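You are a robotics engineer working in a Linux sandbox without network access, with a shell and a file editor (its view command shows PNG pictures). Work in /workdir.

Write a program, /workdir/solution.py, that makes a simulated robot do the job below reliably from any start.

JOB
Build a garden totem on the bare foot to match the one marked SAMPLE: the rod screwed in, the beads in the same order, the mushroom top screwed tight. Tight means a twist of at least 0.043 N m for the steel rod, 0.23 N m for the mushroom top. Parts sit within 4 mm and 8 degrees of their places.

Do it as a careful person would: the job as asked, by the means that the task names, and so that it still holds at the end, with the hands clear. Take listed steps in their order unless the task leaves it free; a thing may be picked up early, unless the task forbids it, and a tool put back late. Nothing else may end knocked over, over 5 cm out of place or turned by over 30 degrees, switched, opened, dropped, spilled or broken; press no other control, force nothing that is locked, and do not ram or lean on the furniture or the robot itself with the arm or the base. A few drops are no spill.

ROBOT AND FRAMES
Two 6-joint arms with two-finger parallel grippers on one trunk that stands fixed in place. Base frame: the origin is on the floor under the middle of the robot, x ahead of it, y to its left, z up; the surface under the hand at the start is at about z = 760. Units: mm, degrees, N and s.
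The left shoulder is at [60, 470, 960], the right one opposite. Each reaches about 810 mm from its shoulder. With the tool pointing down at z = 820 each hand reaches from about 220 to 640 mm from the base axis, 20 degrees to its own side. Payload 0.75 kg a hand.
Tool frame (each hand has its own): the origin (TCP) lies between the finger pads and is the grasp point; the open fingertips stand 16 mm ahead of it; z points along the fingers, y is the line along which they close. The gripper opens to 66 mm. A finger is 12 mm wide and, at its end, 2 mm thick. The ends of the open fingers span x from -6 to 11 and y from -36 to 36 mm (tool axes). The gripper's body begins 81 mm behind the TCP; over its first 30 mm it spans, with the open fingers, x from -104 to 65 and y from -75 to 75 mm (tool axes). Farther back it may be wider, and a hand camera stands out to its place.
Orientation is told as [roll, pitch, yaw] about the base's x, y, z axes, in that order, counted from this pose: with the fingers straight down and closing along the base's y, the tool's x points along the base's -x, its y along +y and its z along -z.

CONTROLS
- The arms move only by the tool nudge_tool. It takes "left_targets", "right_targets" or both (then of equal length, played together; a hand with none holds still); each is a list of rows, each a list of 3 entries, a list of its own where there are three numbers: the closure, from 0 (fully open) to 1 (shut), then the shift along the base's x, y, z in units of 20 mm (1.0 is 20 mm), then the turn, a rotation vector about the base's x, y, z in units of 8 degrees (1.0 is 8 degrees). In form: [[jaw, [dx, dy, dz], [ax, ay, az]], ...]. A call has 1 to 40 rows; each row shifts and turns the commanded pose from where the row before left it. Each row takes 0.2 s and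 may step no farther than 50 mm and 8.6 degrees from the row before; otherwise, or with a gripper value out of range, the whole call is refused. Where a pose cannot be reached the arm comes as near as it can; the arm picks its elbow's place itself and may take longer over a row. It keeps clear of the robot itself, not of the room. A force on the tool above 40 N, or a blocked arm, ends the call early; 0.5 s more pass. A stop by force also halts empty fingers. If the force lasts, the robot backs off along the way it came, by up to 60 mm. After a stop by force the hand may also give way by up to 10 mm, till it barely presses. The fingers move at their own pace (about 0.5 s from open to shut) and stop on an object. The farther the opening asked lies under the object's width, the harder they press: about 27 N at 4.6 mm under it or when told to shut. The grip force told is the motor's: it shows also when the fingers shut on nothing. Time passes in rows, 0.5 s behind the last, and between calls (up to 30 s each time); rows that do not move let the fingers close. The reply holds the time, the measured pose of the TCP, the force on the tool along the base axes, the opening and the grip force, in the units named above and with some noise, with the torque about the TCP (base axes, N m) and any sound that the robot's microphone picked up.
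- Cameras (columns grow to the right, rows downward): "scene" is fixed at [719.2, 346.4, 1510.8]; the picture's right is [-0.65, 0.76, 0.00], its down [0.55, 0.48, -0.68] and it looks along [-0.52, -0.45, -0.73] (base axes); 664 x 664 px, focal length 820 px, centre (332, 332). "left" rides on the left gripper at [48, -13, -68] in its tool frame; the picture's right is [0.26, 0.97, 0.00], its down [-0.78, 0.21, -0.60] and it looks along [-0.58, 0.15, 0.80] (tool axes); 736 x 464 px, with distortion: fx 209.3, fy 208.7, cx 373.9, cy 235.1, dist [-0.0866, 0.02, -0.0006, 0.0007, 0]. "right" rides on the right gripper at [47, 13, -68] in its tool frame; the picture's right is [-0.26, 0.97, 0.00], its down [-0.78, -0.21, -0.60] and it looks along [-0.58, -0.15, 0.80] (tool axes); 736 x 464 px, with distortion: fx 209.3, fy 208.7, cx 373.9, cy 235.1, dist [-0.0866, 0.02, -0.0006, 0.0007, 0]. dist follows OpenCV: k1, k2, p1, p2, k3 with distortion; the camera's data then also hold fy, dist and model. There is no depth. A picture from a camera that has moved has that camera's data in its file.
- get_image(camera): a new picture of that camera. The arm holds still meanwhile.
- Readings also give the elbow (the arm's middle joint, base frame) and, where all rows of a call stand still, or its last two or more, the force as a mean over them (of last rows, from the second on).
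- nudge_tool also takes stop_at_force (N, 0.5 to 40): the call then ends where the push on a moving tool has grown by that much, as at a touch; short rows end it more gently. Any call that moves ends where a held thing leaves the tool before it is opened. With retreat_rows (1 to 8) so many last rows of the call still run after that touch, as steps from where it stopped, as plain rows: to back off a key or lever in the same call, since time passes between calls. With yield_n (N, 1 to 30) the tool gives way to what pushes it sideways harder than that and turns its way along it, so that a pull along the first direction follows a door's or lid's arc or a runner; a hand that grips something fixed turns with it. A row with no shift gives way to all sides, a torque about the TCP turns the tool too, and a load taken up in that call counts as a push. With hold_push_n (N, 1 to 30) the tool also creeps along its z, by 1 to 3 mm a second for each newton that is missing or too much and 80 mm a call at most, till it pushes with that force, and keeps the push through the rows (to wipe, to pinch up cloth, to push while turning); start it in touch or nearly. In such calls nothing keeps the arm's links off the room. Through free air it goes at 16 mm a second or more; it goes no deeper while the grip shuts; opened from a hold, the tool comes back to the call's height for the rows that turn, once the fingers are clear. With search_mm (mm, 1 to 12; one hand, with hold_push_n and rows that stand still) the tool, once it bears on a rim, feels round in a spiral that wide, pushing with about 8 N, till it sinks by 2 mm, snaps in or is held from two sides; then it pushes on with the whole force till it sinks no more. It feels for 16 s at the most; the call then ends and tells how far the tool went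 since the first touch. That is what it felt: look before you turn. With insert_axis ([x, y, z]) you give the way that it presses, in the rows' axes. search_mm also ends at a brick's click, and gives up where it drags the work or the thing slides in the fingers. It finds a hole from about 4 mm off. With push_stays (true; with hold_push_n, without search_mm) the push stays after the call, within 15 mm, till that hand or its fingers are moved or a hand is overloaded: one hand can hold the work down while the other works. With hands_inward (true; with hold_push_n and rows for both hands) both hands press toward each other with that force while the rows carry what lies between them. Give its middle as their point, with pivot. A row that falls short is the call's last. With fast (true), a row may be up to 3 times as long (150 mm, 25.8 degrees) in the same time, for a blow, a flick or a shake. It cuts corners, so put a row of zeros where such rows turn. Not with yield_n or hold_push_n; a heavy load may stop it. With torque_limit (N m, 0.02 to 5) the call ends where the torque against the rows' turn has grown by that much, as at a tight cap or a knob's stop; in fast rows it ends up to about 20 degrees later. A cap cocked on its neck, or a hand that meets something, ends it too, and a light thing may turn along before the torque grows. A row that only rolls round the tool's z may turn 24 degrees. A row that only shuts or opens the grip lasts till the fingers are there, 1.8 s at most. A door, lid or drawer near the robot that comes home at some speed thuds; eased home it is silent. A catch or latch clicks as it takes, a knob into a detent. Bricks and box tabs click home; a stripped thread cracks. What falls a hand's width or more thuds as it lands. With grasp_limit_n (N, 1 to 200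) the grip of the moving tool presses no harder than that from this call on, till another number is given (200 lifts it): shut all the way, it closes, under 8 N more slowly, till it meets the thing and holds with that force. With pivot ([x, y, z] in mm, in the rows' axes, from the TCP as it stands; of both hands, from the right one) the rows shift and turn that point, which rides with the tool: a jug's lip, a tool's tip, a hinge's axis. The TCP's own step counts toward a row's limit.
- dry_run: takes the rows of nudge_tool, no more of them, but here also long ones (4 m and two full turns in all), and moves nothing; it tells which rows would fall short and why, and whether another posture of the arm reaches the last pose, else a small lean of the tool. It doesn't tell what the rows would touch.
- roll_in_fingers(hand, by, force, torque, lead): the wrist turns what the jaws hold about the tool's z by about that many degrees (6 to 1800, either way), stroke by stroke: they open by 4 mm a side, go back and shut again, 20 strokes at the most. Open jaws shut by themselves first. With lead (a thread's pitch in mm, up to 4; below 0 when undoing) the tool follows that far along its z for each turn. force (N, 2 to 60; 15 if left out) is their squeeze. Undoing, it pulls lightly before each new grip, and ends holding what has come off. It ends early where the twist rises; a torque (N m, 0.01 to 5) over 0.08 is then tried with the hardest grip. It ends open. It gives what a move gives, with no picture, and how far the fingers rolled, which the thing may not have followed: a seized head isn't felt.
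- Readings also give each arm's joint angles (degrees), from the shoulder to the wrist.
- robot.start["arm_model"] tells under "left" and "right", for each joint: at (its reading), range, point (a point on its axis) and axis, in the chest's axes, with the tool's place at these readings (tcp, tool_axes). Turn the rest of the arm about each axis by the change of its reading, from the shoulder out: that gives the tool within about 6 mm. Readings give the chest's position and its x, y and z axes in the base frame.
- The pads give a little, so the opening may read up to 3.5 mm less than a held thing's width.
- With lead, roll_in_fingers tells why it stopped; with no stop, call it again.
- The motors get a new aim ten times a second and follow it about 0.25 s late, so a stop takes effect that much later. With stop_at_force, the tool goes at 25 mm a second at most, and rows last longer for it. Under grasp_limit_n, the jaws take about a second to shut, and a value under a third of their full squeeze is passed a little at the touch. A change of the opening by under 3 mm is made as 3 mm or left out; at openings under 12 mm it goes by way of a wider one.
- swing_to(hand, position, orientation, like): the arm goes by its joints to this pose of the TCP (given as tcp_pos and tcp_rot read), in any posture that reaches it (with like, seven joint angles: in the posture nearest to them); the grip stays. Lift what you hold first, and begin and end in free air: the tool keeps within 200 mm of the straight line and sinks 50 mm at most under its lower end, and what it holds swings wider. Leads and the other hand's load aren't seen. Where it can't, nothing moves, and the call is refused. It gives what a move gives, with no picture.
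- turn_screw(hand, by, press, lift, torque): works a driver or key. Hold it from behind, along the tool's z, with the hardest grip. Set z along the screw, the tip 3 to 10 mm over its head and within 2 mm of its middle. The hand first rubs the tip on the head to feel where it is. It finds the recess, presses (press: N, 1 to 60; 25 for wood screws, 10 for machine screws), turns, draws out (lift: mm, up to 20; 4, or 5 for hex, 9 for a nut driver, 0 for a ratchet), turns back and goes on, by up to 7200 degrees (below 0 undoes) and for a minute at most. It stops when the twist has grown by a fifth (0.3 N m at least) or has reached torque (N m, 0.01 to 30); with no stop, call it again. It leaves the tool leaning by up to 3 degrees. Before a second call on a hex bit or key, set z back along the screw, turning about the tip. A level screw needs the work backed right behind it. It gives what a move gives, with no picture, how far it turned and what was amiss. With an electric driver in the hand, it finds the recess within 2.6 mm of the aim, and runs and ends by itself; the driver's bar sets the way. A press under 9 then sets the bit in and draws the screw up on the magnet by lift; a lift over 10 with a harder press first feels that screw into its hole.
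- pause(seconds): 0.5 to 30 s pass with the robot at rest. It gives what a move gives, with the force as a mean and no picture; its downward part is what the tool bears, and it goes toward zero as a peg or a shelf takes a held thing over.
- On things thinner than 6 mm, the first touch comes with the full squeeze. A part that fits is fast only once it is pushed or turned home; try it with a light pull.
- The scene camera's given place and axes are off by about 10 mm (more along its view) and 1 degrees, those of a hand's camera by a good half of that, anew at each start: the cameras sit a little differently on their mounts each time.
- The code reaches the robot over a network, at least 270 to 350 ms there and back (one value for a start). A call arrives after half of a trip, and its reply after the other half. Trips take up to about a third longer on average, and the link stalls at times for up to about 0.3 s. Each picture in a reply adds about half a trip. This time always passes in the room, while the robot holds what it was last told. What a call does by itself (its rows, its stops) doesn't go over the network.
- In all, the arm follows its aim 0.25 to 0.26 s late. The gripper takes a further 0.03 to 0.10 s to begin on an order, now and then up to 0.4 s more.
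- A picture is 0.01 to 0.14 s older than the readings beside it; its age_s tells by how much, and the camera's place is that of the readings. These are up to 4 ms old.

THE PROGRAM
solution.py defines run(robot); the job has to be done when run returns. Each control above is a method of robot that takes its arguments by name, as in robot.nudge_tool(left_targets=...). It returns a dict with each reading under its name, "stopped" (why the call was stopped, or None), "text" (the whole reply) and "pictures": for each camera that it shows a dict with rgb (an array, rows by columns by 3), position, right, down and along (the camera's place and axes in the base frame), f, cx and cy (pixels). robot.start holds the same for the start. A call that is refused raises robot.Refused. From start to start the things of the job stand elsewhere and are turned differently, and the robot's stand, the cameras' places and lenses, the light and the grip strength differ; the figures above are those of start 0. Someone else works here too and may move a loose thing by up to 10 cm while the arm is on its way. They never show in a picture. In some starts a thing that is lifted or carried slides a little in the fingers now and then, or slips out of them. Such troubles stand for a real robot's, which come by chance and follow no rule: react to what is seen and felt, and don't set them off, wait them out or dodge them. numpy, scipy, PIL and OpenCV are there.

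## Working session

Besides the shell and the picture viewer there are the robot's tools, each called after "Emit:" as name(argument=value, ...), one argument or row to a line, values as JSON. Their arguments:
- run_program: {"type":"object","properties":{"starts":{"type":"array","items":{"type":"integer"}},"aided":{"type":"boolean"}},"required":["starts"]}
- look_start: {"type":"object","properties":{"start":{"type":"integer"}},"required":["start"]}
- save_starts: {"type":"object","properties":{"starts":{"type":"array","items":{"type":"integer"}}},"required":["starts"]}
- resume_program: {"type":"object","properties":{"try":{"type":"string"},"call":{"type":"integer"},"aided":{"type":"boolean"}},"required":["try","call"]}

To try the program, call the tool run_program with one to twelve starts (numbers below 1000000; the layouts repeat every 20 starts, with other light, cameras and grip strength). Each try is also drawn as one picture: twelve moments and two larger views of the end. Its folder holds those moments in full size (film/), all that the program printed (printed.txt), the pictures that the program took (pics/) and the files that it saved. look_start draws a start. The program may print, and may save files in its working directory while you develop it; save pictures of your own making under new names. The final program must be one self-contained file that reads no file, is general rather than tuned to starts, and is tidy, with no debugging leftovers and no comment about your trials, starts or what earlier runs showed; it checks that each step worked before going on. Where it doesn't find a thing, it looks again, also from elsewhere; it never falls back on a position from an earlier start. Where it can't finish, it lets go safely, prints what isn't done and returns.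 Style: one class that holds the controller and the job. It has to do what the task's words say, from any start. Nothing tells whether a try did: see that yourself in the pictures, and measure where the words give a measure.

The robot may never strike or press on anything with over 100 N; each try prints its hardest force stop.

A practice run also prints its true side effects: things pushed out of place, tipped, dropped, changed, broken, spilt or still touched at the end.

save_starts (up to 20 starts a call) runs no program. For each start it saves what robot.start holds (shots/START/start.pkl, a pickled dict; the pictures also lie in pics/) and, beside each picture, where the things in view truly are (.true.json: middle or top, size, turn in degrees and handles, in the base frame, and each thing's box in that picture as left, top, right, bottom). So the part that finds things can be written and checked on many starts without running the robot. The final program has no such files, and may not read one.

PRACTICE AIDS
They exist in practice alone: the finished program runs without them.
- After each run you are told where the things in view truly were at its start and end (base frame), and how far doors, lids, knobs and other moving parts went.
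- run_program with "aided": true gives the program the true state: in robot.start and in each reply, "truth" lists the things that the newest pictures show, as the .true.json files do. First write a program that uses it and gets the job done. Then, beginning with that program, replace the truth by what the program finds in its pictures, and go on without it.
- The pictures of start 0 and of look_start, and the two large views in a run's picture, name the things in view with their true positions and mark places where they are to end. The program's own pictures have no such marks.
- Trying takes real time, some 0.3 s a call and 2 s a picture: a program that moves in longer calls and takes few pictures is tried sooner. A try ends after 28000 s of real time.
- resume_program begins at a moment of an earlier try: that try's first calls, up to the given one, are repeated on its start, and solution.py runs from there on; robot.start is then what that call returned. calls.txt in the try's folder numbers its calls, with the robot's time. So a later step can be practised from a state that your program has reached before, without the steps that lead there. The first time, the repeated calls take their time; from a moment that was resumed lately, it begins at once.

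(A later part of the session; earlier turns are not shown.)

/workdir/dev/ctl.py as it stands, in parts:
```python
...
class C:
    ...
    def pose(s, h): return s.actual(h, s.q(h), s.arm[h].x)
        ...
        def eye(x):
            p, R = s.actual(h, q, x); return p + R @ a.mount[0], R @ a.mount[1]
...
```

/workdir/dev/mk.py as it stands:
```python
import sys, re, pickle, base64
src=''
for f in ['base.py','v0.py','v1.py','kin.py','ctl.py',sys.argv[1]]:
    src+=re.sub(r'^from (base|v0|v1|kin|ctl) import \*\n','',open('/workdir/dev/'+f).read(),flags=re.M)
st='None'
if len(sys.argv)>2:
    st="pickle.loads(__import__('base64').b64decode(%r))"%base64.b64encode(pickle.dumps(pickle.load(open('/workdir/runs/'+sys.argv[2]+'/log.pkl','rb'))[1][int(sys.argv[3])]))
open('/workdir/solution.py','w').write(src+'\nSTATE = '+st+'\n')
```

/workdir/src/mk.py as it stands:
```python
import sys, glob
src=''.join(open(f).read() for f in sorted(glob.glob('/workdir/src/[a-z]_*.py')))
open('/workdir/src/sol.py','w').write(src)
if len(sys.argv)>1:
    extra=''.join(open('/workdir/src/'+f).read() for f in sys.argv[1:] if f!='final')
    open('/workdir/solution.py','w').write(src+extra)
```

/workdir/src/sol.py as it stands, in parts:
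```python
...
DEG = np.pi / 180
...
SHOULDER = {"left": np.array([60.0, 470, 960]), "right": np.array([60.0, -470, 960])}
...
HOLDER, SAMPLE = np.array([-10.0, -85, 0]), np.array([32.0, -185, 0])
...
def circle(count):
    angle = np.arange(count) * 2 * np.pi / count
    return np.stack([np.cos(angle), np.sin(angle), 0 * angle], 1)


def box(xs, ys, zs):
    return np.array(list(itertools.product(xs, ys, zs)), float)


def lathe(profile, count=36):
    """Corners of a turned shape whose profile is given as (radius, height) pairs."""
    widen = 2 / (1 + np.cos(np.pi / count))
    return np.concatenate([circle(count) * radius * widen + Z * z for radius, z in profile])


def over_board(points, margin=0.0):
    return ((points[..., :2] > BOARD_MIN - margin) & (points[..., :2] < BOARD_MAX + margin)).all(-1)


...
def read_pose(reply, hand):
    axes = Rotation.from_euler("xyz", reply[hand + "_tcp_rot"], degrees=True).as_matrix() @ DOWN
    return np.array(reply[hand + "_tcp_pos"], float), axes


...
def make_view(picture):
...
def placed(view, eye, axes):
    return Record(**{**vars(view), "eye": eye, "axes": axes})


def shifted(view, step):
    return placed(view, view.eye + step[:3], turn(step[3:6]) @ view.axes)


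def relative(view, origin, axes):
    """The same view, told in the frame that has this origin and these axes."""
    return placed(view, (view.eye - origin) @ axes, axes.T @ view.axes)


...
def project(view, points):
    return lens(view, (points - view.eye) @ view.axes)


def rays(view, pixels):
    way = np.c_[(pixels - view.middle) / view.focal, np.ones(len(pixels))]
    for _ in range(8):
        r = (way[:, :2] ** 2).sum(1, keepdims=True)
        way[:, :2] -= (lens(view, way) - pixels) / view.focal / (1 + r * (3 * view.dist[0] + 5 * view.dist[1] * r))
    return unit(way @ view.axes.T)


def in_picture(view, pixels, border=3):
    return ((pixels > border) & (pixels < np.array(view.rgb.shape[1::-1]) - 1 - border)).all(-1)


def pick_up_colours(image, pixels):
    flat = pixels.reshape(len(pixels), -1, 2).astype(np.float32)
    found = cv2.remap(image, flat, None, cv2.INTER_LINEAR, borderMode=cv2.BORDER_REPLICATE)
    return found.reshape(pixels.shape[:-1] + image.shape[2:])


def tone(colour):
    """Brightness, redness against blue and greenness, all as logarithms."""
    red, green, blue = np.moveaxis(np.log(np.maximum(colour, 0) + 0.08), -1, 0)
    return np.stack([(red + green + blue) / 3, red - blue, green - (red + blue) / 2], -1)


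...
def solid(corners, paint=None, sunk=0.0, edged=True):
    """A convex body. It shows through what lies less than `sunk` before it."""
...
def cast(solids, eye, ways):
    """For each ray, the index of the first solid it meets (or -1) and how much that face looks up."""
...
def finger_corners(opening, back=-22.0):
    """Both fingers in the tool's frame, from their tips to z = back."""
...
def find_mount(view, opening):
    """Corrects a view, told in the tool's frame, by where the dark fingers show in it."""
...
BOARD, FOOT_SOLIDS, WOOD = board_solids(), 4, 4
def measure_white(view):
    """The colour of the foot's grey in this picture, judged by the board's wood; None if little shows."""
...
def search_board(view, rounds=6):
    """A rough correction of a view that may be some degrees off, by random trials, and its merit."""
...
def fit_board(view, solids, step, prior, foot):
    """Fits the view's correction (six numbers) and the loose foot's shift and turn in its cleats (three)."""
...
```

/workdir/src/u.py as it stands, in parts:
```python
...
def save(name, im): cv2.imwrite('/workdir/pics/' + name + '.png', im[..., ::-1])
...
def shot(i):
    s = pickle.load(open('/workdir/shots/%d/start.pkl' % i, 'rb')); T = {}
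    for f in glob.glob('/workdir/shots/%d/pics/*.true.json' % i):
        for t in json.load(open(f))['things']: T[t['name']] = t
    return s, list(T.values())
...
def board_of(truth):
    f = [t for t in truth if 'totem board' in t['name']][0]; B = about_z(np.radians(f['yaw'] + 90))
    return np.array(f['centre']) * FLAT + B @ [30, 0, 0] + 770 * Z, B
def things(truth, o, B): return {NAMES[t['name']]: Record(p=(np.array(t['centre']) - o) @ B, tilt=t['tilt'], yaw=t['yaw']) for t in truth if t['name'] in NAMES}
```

View /workdir/pics/a.png

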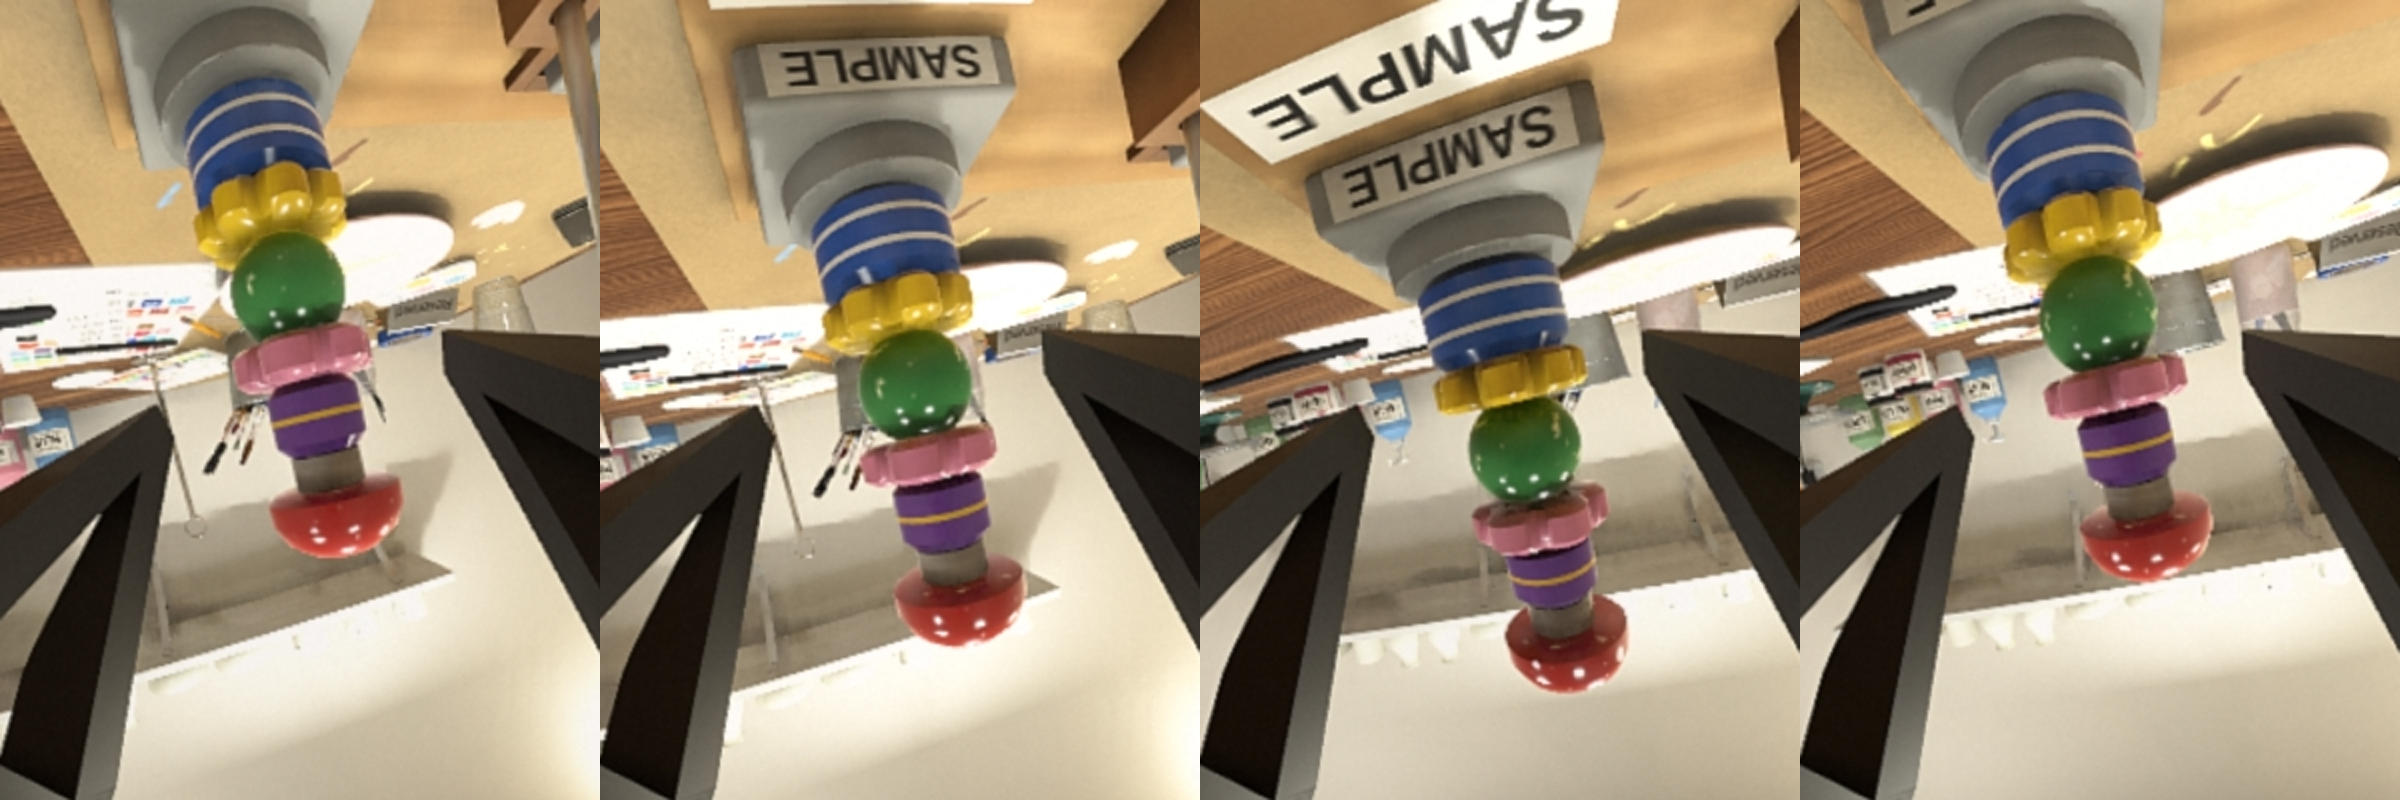

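```bash
cd /workdir/dev; cat > ex1.py <<'E'
import sys,glob,pickle
from ctl import *
out=[]
for d in ['011_start2','014_start7']+[g.split('/')[-1] for g in sorted(glob.glob('../runs/015_*'))]:
    log,states=pickle.load(open('../runs/%s/log.pkl'%d,'rb'))
    s=C.__new__(C); last=None
    for i,(n,kw,r) in enumerate(log):
        if 'left_tcp_pos' in r: last=r
        if n=='get_image' and kw['camera']!='scene':
            h=kw['camera']; k=i if i in states else i-1
            s.arm,s.o,s.B=states[k]; s.last=last
            p,R=s.pose(h); m=s.arm[h].mount
            T={t['name']:t for t in r['truth']}
            out.append(dict(run=d,i=i,hand=h,pic=r['pictures'][h],tool=((p-s.o)@s.B,s.B.T@R),mount=m,opening=last[h+'_grip_width'],force=last[h+'_grasp_force'],truth=r['truth'],o=s.o,B=s.B))
pickle.dump(out,open('../src/views.pkl','wb')); print(len(out))
E
python3 ex1.py
```

```text
92
```

```bash
cd /workdir/src; cat >> u.py <<'E'
def views():
    V=[]
    for d in pickle.load(open('/workdir/src/views.pkl','rb')):
        v=make_view(d['pic']); p,R=d['tool']; v=placed(v,p+R@d['mount'][0],R@d['mount'][1]); v.white=measure_white(v)
        v.tool=d['tool']; v.opening=d['opening']; v.force=d['force']; v.tag='%s/%d'%(d['run'],d['i']); v.parts=things(d['truth'],d['o'],d['B']); v.B=d['B']
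        if v.white is None: v.white=V[-1].white
        V.append(v)
    return V
def start_views():
    V=[]
    for i in range(20):
        s,T=shot(i); o,B=board_of(T)
        for h in SHOULDER:
            v=relative(make_view(s['pictures'][h]),o,B); v.white=measure_white(v); x,m=search_board(v)
            x,C,q=fit_board(v,BOARD,x,np.diag(np.r_[[15]*3,[.06]*3,.7,.7,.02]**2),np.zeros(3))
            if q>.35:
                w=shifted(v,x); w.white=measure_white(w); p,R=read_pose(s,h); m=relative(make_view(s['pictures'][h]),p,R); m=find_mount(m,66)
                Rt=w.axes@m.axes.T; w.tool=(w.eye-Rt@m.eye,Rt); w.opening=66; w.force=0; w.tag='shot%d%s'%(i,h[0]); w.parts=things(T,o,B); w.B=B; V.append(w)
    return V
E
cat > t3.py <<'E'
from u import *
S=start_views(); pickle.dump(S,open('sviews.pkl','wb')); print(len(S))
V=views()+S
H={'blue':(23,13),'yellow':(19,6),'green':(14,12),'pink':(18,6),'purple':(15,11),'top':(17,8)}
data={k:[] for k in list(H)+['bg']}
for v in V:
    px=box(range(2,734,2),range(2,462,2),(0,))[:,:2]; ways=rays(v,px); col=pick_up_colours(cv2.GaussianBlur(v.rgb,(0,0),.8),px)
    fing=[solid(c@v.tool[1].T+v.tool[0]) for c in finger_corners(v.opening-3,-60)]+[solid(c@v.tool[1].T+v.tool[0]) for c in finger_corners(v.opening+4,-60)]
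    names=[k for k in H if k in v.parts and v.parts[k].tilt<3]
    sol=[solid(lathe([(H[k][0],-H[k][1]),(H[k][0],H[k][1])])+v.parts[k].p+Z*(3 if k=='top' else 0)) for k in names]
    w=cast(sol+fing+BOARD[7:11],v.eye,ways)[0]
    for j,k in enumerate(names): 
        c=(col/v.white)[w==j]; data[k].append(c[np.random.permutation(len(c))[:300]])
    big=[solid(lathe([(34,-24),(34,24)])+t.p) for k,t in v.parts.items() if k!='rod']+[solid(lathe([(34,20),(34,200)])+SAMPLE)]
    w=cast(big,v.eye,ways)[0]; g=v.eye+ways*((-5-v.eye[2])/np.minimum(ways[:,2],-1e-3))[:,None]
    c=(col/v.white)[(w<0)&over_board(g,70)]; data['bg'].append(c[np.random.permutation(len(c))[:3000]])
im=np.zeros((900,900,3),np.uint8)
for k,cc in list(data.items())[::-1]:
    c=np.concatenate(cc); t=tone(c); a=t[:,1]/2**.5; b=t[:,2]*(2/3)**.5
    print(k,len(c),'hue',np.percentile(np.degrees(np.arctan2(b,a))%(360 if k=='blue' else 1e9)if k=='blue' else np.degrees(np.arctan2(b,a)),[5,25,50,75,95]),'chroma',np.percentile(np.hypot(a,b),[5,25,50,75,95]),'light',np.exp(np.percentile(t[:,0],[5,50,95])))
    im[np.clip(450-b*350,0,899).astype(int),np.clip(450+a*350,0,899).astype(int)]=(150,150,150) if k=='bg' else np.clip(np.median(c,0)*220,0,255)
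im[450]=60; im[:,450]=60; save('a',im)
print(np.array([v.white for v in V[::6]]).round())
E
python3 t3.py
```

```text
Traceback (most recent call last):
  File "/workdir/src/t3.py", line 2, in <module>
    S=start_views(); pickle.dump(S,open('sviews.pkl','wb')); print(len(S))
  File "/workdir/src/u.py", line 41, in start_views
    x,C,q=fit_board(v,BOARD,x,np.diag(np.r_[[15]*3,[.06]*3,.7,.7,.02]**2),np.zeros(3))
          ~~~~~~~~~^^^^^^^^^^^^^^^^^^^^^^^^^^^^^^^^^^^^^^^^^^^^^^^^^^^^^^^^^^^^^^^^^^^
  File "/workdir/src/sol.py", line 479, in fit_board
    sections = cross_sections(view.rgb, edges, reach) / view.white
               ~~~~~~~~~~~~~~~~~~~~~~~~~~~~~~~~~~~~~~~^~~~~~~~~~~~
TypeError: unsupported operand type(s) for /: 'float' and 'NoneType'
```

View /workdir/pics/a.png

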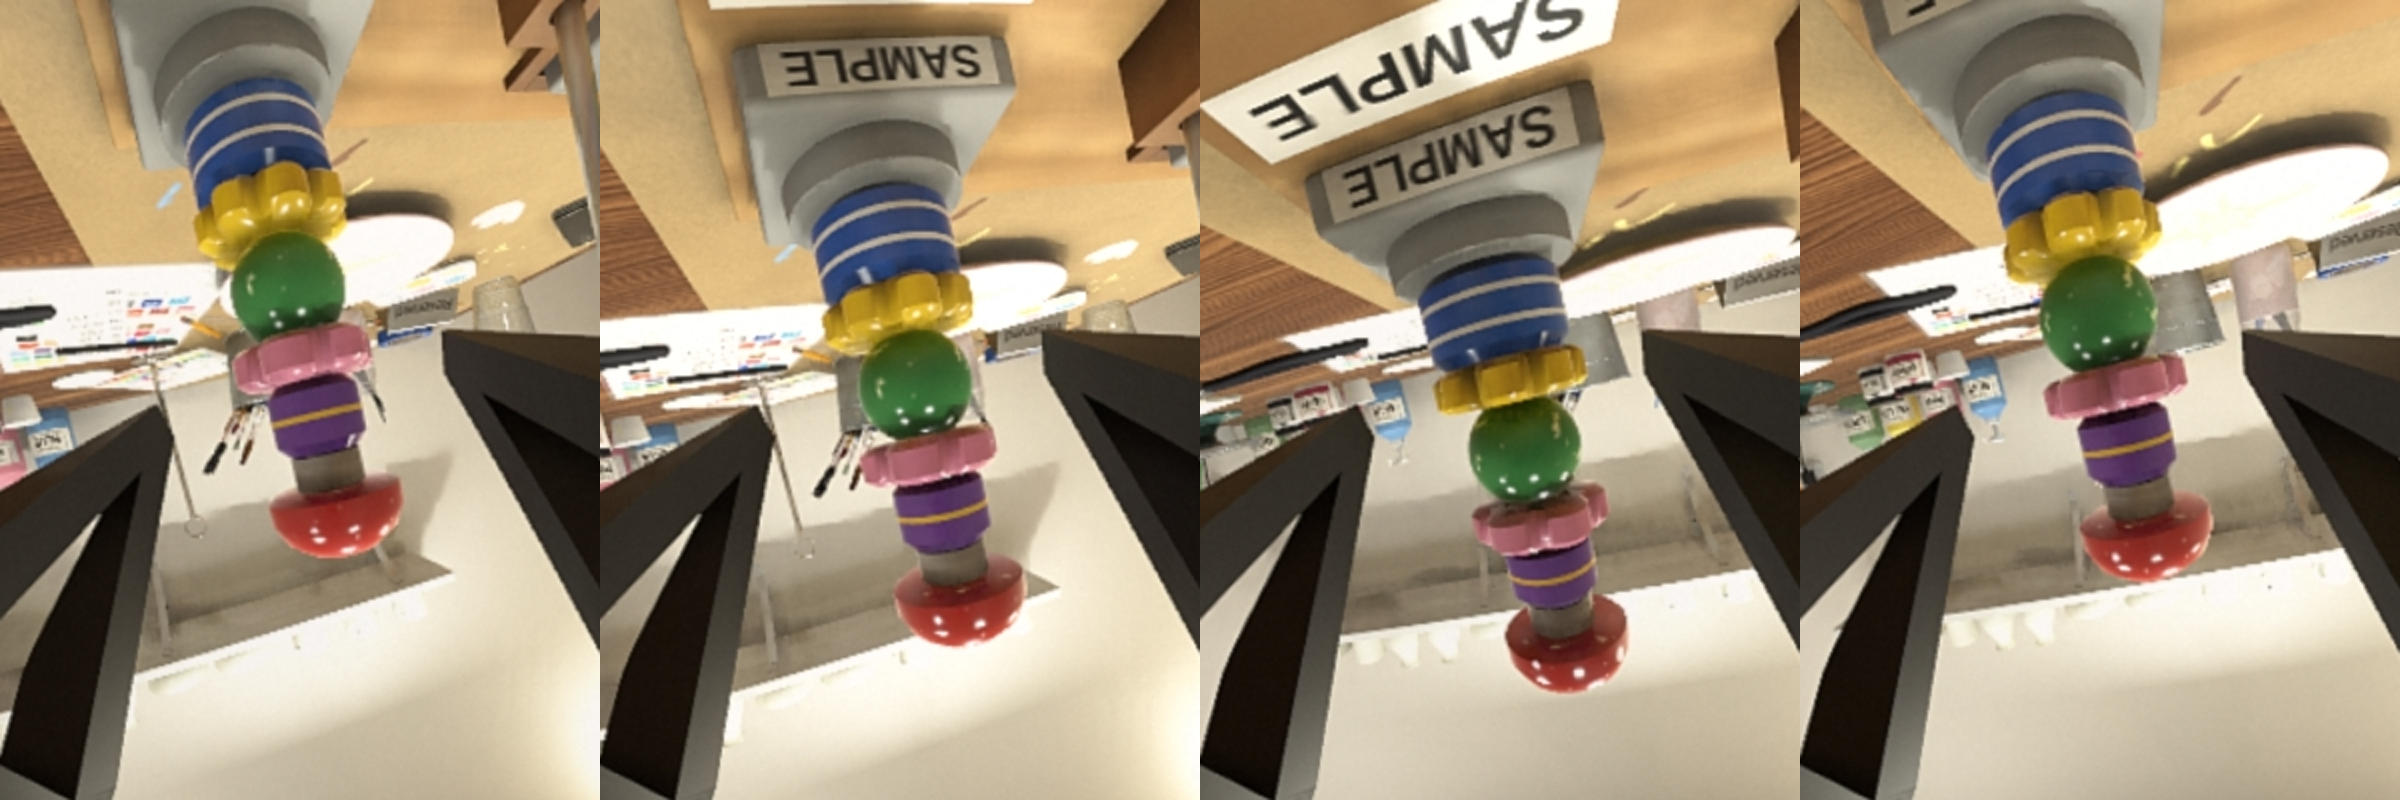

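```bash
cd /workdir/src; python3 - <<'E'
s=open('u.py').read()
s=s.replace("v.white=measure_white(v); x,m=search_board(v)","v.white=measure_white(v)\n            if v.white is None: continue\n            x,m=search_board(v)")
s=s.replace("w.white=measure_white(w); p,R=read_pose","p,R=read_pose")
open('u.py','w').write(s)
E
python3 t3.py
```

```text
39Traceback (most recent call last):
  File "/workdir/src/t3.py", line 7, in <module>
    px=box(range(2,734,2),range(2,462,2),(0,))[:,:2]; ways=rays(v,px); col=pick_up_colours(cv2.GaussianBlur(v.rgb,(0,0),.8),px)
                                                                           ~~~~~~~~~~~~~~~^^^^^^^^^^^^^^^^^^^^^^^^^^^^^^^^^^^^^
  File "/workdir/src/sol.py", line 212, in pick_up_colours
    found = cv2.remap(image, flat, None, cv2.INTER_LINEAR, borderMode=cv2.BORDER_REPLICATE)
cv2.error: OpenCV(4.12.0) /io/opencv/modules/imgproc/src/imgwarp.cpp:1713: error: (-215:Assertion failed) dst.cols < SHRT_MAX && dst.rows < SHRT_MAX && src.cols < SHRT_MAX && src.rows < SHRT_MAX in function 'remap'
```

View /workdir/pics/a.png

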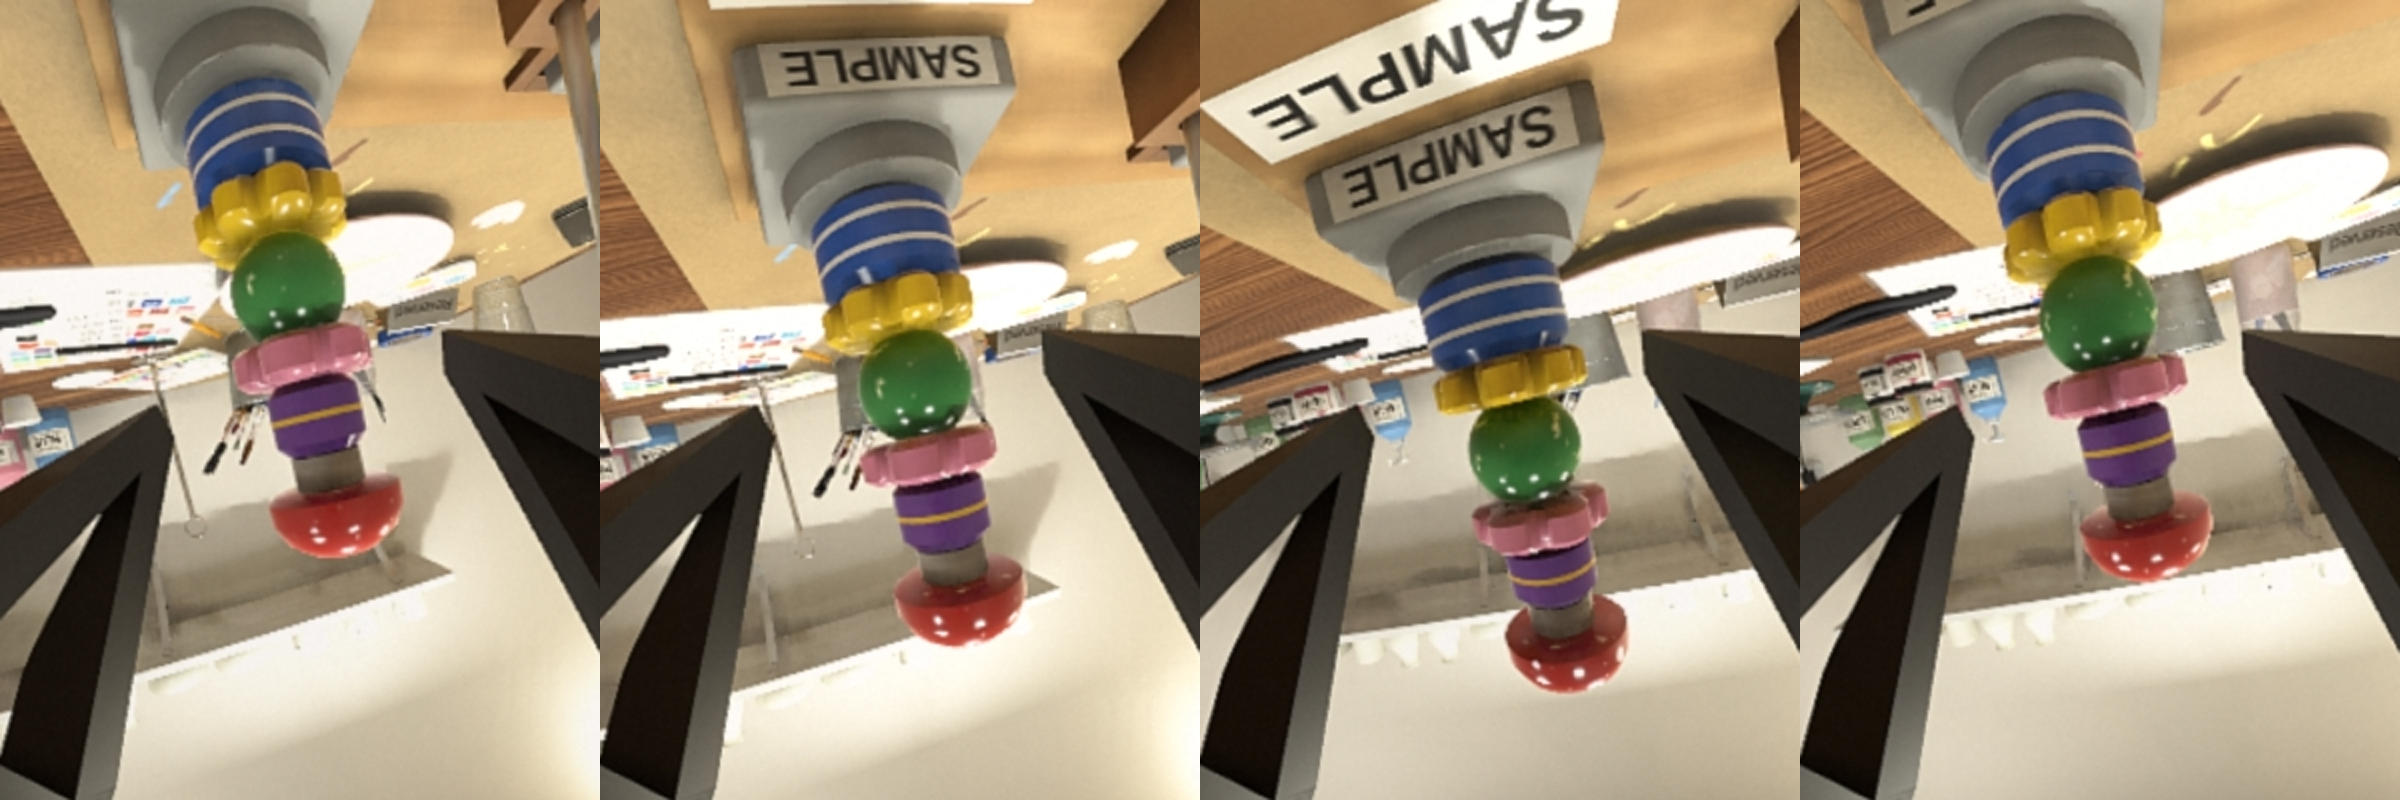

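```bash
cd /workdir/src; sed -i "s/^S=start_views.*/S=pickle.load(open('sviews.pkl','rb'))/; s/col=pick_up_colours(cv2.GaussianBlur(v.rgb,(0,0),.8),px)/col=cv2.GaussianBlur(v.rgb,(0,0),.8)[px[:,1].astype(int),px[:,0].astype(int)]/" t3.py; python3 t3.py
```

```text
bg 392124 hue [-12.05   3.34   6.64   8.34  10.74] chroma [0.04 0.23 0.3  0.36 0.43] light [0.28 0.94 1.12]
top 19071 hue [-33.23 -28.43 -26.93 -25.75 -23.58] chroma [0.34 0.68 0.82 0.88 0.94] light [0.47 0.65 1.08]
purple 14178 hue [-120.82 -116.36 -113.09  -86.19  -20.99] chroma [0.22 0.31 0.42 0.47 0.82] light [0.33 0.72 0.99]
pink 13365 hue [-84.53 -63.69 -58.65 -53.96 -46.39] chroma [0.11 0.22 0.27 0.3  0.36] light [0.6  1.15 1.38]
green 11434 hue [ -6.52  85.05  96.39 101.27 106.57] chroma [0.25 0.35 0.42 0.46 0.52] light [0.33 0.61 1.02]
yellow 15532 hue [-28.48  22.98  24.19  25.72  30.2 ] chroma [0.23 0.51 0.73 0.93 1.15] light [0.44 1.   1.29]
blue 15757 hue [ 19.98 181.62 184.47 193.75 258.5 ] chroma [0.08 0.33 0.64 0.75 0.96] light [0.4  0.74 1.16]
[[158. 160. 154.]
 [158. 158. 142.]
 [165. 165. 157.]
 [160. 159. 151.]
 [150. 148. 140.]
 [185. 179. 165.]
 [193. 188. 170.]
 [176. 174. 157.]
 [165. 165. 155.]
 [165. 165. 152.]
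 [177. 169. 160.]
 [170. 169. 160.]
 [175. 174. 158.]
 [177. 175. 167.]
 [171. 166. 149.]
 [192. 187. 177.]
 [160. 160. 154.]
 [187. 181. 168.]
 [165. 165. 145.]
 [209. 201. 197.]
 [173. 185. 180.]
 [158. 152. 137.]]
```

View /workdir/pics/a.png

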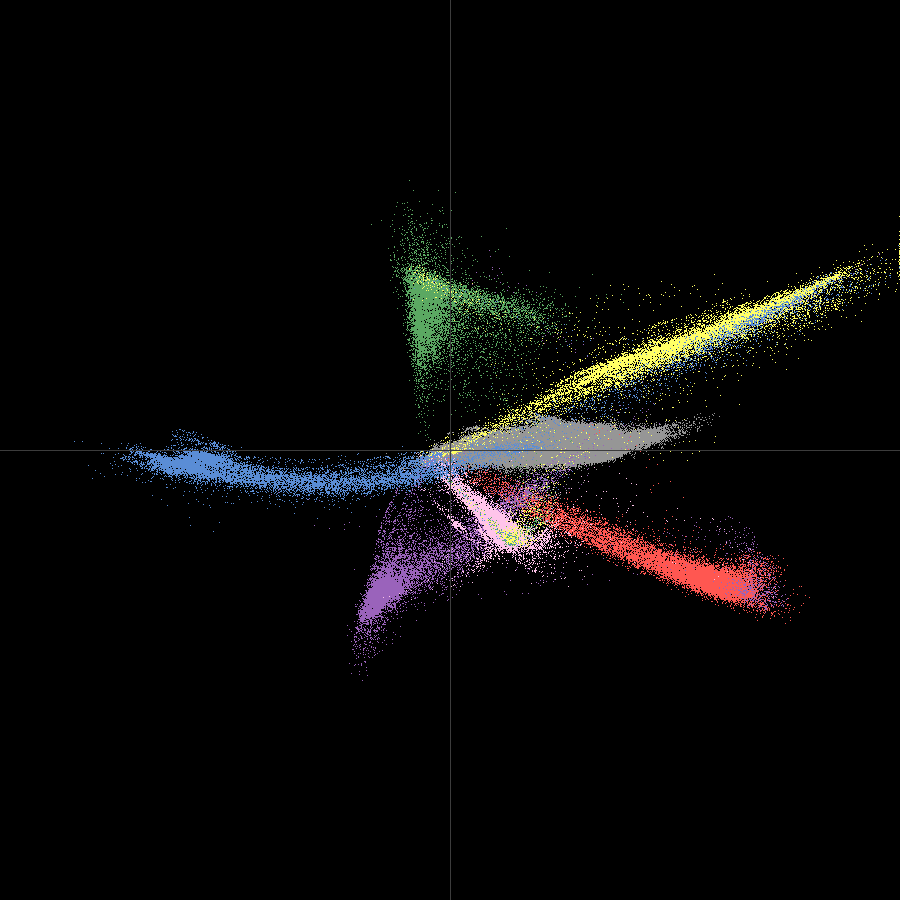

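```bash
cd /workdir/src; cat > c_parts.py <<'E'
# The loose parts

def describe_part(name, hues, chroma, radius, height, bodies, mark, petals=0):
    """A part about its middle, z along its hole. `mark` is its one patch of another colour, if seen from above."""
    corners = np.concatenate(bodies)
    coarse = corners[ConvexHull(corners).vertices]
    return Record(name=name, hues=np.array(hues) * DEG, chroma=chroma, radius=radius, height=height, petals=petals,
                  mark=mark, corners=coarse, solids=[solid(body) for body in bodies])


def describe_bead(name, hues, chroma, radius, height, profile, petals=0, petal_offset=0.0):
    """`profile` gives the upper half of the turned shape, or of each petal."""
    profile = profile + [(r, -z) for r, z in profile]
    bodies = [lathe(profile)]
    if petals:
        bodies = [lathe(profile, 16) + spot * petal_offset for spot in circle(petals)]
        bodies.append(lathe([(petal_offset, -height / 2), (petal_offset, height / 2)], 16))
    bead = describe_part(name + " bead", hues, chroma, radius, height, bodies, (BEAD_HOLE, height / 2), petals)
    bead.solids += [solid(lathe([(BEAD_HOLE, z), (BEAD_HOLE, z + 0.02)], 24), "hole", 0.5)
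                    for z in (-height / 2 - 0.02, height / 2)]
    return bead


def arc(radius, start, stop, count, level=0.0):
    return [(radius * np.cos(a), level + radius * np.sin(a)) for a in np.linspace(start, stop, count) * DEG]


BEAD_HOLE, STEM_RADIUS, TOP_RIM = 5.2, 11.5, -5.5
BEADS = [describe_bead("blue", (160, 220), 0.12, 25, 30, [(25, 12.5), (22.5, 15)]),
         describe_bead("yellow", (17, 42), 0.35, 27, 15, [(8.5, 4.5), (7.7, 6.7), (5.5, 7.5)], 8, 18.5),
         describe_bead("green", (50, 130), 0.16, 21, 36, arc(21, 4.5, 59, 7)),
         describe_bead("pink", (-82, -39), 0.12, 25, 15, [(9.5, 4.5), (8.7, 6.7), (6.5, 7.5)], 6, 15.5),
         describe_bead("purple", (-138, -72), 0.14, 17, 26, [(17, 10.5), (14.5, 13)])]
TOP = describe_part("mushroom top", (-37, -17), 0.42, 25, 39, [lathe(arc(25, 0, 85, 10, TOP_RIM))],
                    (STEM_RADIUS, -19.5))
E
cat > t4.py <<'E'
from u import *
V=views()+pickle.load(open('sviews.pkl','rb'))
K=dict(zip(['blue','yellow','green','pink','purple','top'],BEADS+[TOP]))
for k in K:
    L=[(np.linalg.norm(v.parts[k].p-v.eye).round(),v.tag,v.parts[k].tilt) for v in V if k in v.parts and in_picture(v,project(v,v.parts[k].p),30) and np.linalg.norm(v.parts[k].p-v.eye)<170]
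    print(k,len(L),[(int(a),b[4:],c) for a,b,c in L])
E
python3 mk.py; python3 t4.py
```

```text
blue 10 [(137, 'start2/5', 0), (84, 'start2/7', 0), (85, 'start2/10', 0), (85, 'start2/12', 0), (85, 'start2/18', 0), (119, 'start2/39', 0), (117, 'start2/59', 0), (156, 'start2/75', 0), (151, 'start2/99', 0), (145, 'start22/8', 0)]
yellow 17 [(151, 'start2/22', 0), (87, 'start2/24', 0), (88, 'start2/27', 0), (88, 'start2/33', 1), (88, 'start2/39', 1), (99, 'start2/59', 0), (134, 'start2/75', 0), (150, 'start2/95', 0), (135, 'start2/99', 0), (141, 'start21/8', 0), (146, 'start22/21', 0), (143, 'start23/8', 0), (151, 'start24/8', 0), (146, 'start25/8', 0), (146, 'start32/8', 0), (147, 'start34/8', 0), (152, 'start35/8', 0)]
green 13 [(133, 'start2/43', 0), (82, 'start2/46', 0), (83, 'start2/49', 0), (82, 'start2/51', 0), (82, 'start2/59', 0), (163, 'start2/71', 0), (111, 'start2/75', 0), (166, 'start2/90', 0), (127, 'start2/95', 0), (169, 'start2/109', 0), (155, 'start2/114', 0), (161, 'start24/34', 14), (136, 'start27/8', 0)]
pink 22 [(152, 'start2/63', 0), (87, 'start2/66', 0), (88, 'start2/69', 0), (89, 'start2/71', 0), (88, 'start2/75', 0), (152, 'start2/87', 0), (141, 'start2/90', 0), (103, 'start2/95', 0), (153, 'start2/104', 0), (144, 'start2/109', 0), (131, 'start2/114', 0), (159, 'start20/8', 0), (148, 'start21/22', 0), (97, 'start21/34', 40), (151, 'start22/34', 0), (97, 'start22/46', 40), (144, 'start23/21', 0), (152, 'start24/21', 0), (149, 'start27/21', 0), (152, 'start29/8', 0), (150, 'start34/21', 0), (149, 'start35/21', 0)]
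purple 18 [(133, 'start2/79', 0), (85, 'start2/84', 0), (86, 'start2/87', 1), (86, 'start2/90', 1), (85, 'start2/95', 0), (134, 'start2/104', 0), (125, 'start2/109', 0), (113, 'start2/114', 0), (150, 'start20/21', 0), (140, 'start23/34', 0), (84, 'start23/46', 40), (142, 'start25/21', 0), (88, 'start25/33', 40), (145, 'start27/34', 0), (90, 'start27/46', 41), (146, 'start35/34', 0), (89, 'start35/47', 39), (139, 'start37/8', 0)]
top 19 [(143, 'start2/99', 0), (80, 'start2/101', 0), (80, 'start2/104', 0), (80, 'start2/109', 0), (79, 'start2/114', 0), (144, 'start20/34', 0), (170, 'start23/21', 0), (138, 'start23/34', 0), (143, 'start24/34', 0), (89, 'start24/46', 40), (169, 'start27/8', 0), (144, 'start29/21', 0), (89, 'start29/33', 40), (135, 'start32/21', 0), (80, 'start32/33', 39), (136, 'start34/34', 0), (85, 'start34/46', 40), (134, 'start37/21', 0), (80, 'start37/33', 41)]
```

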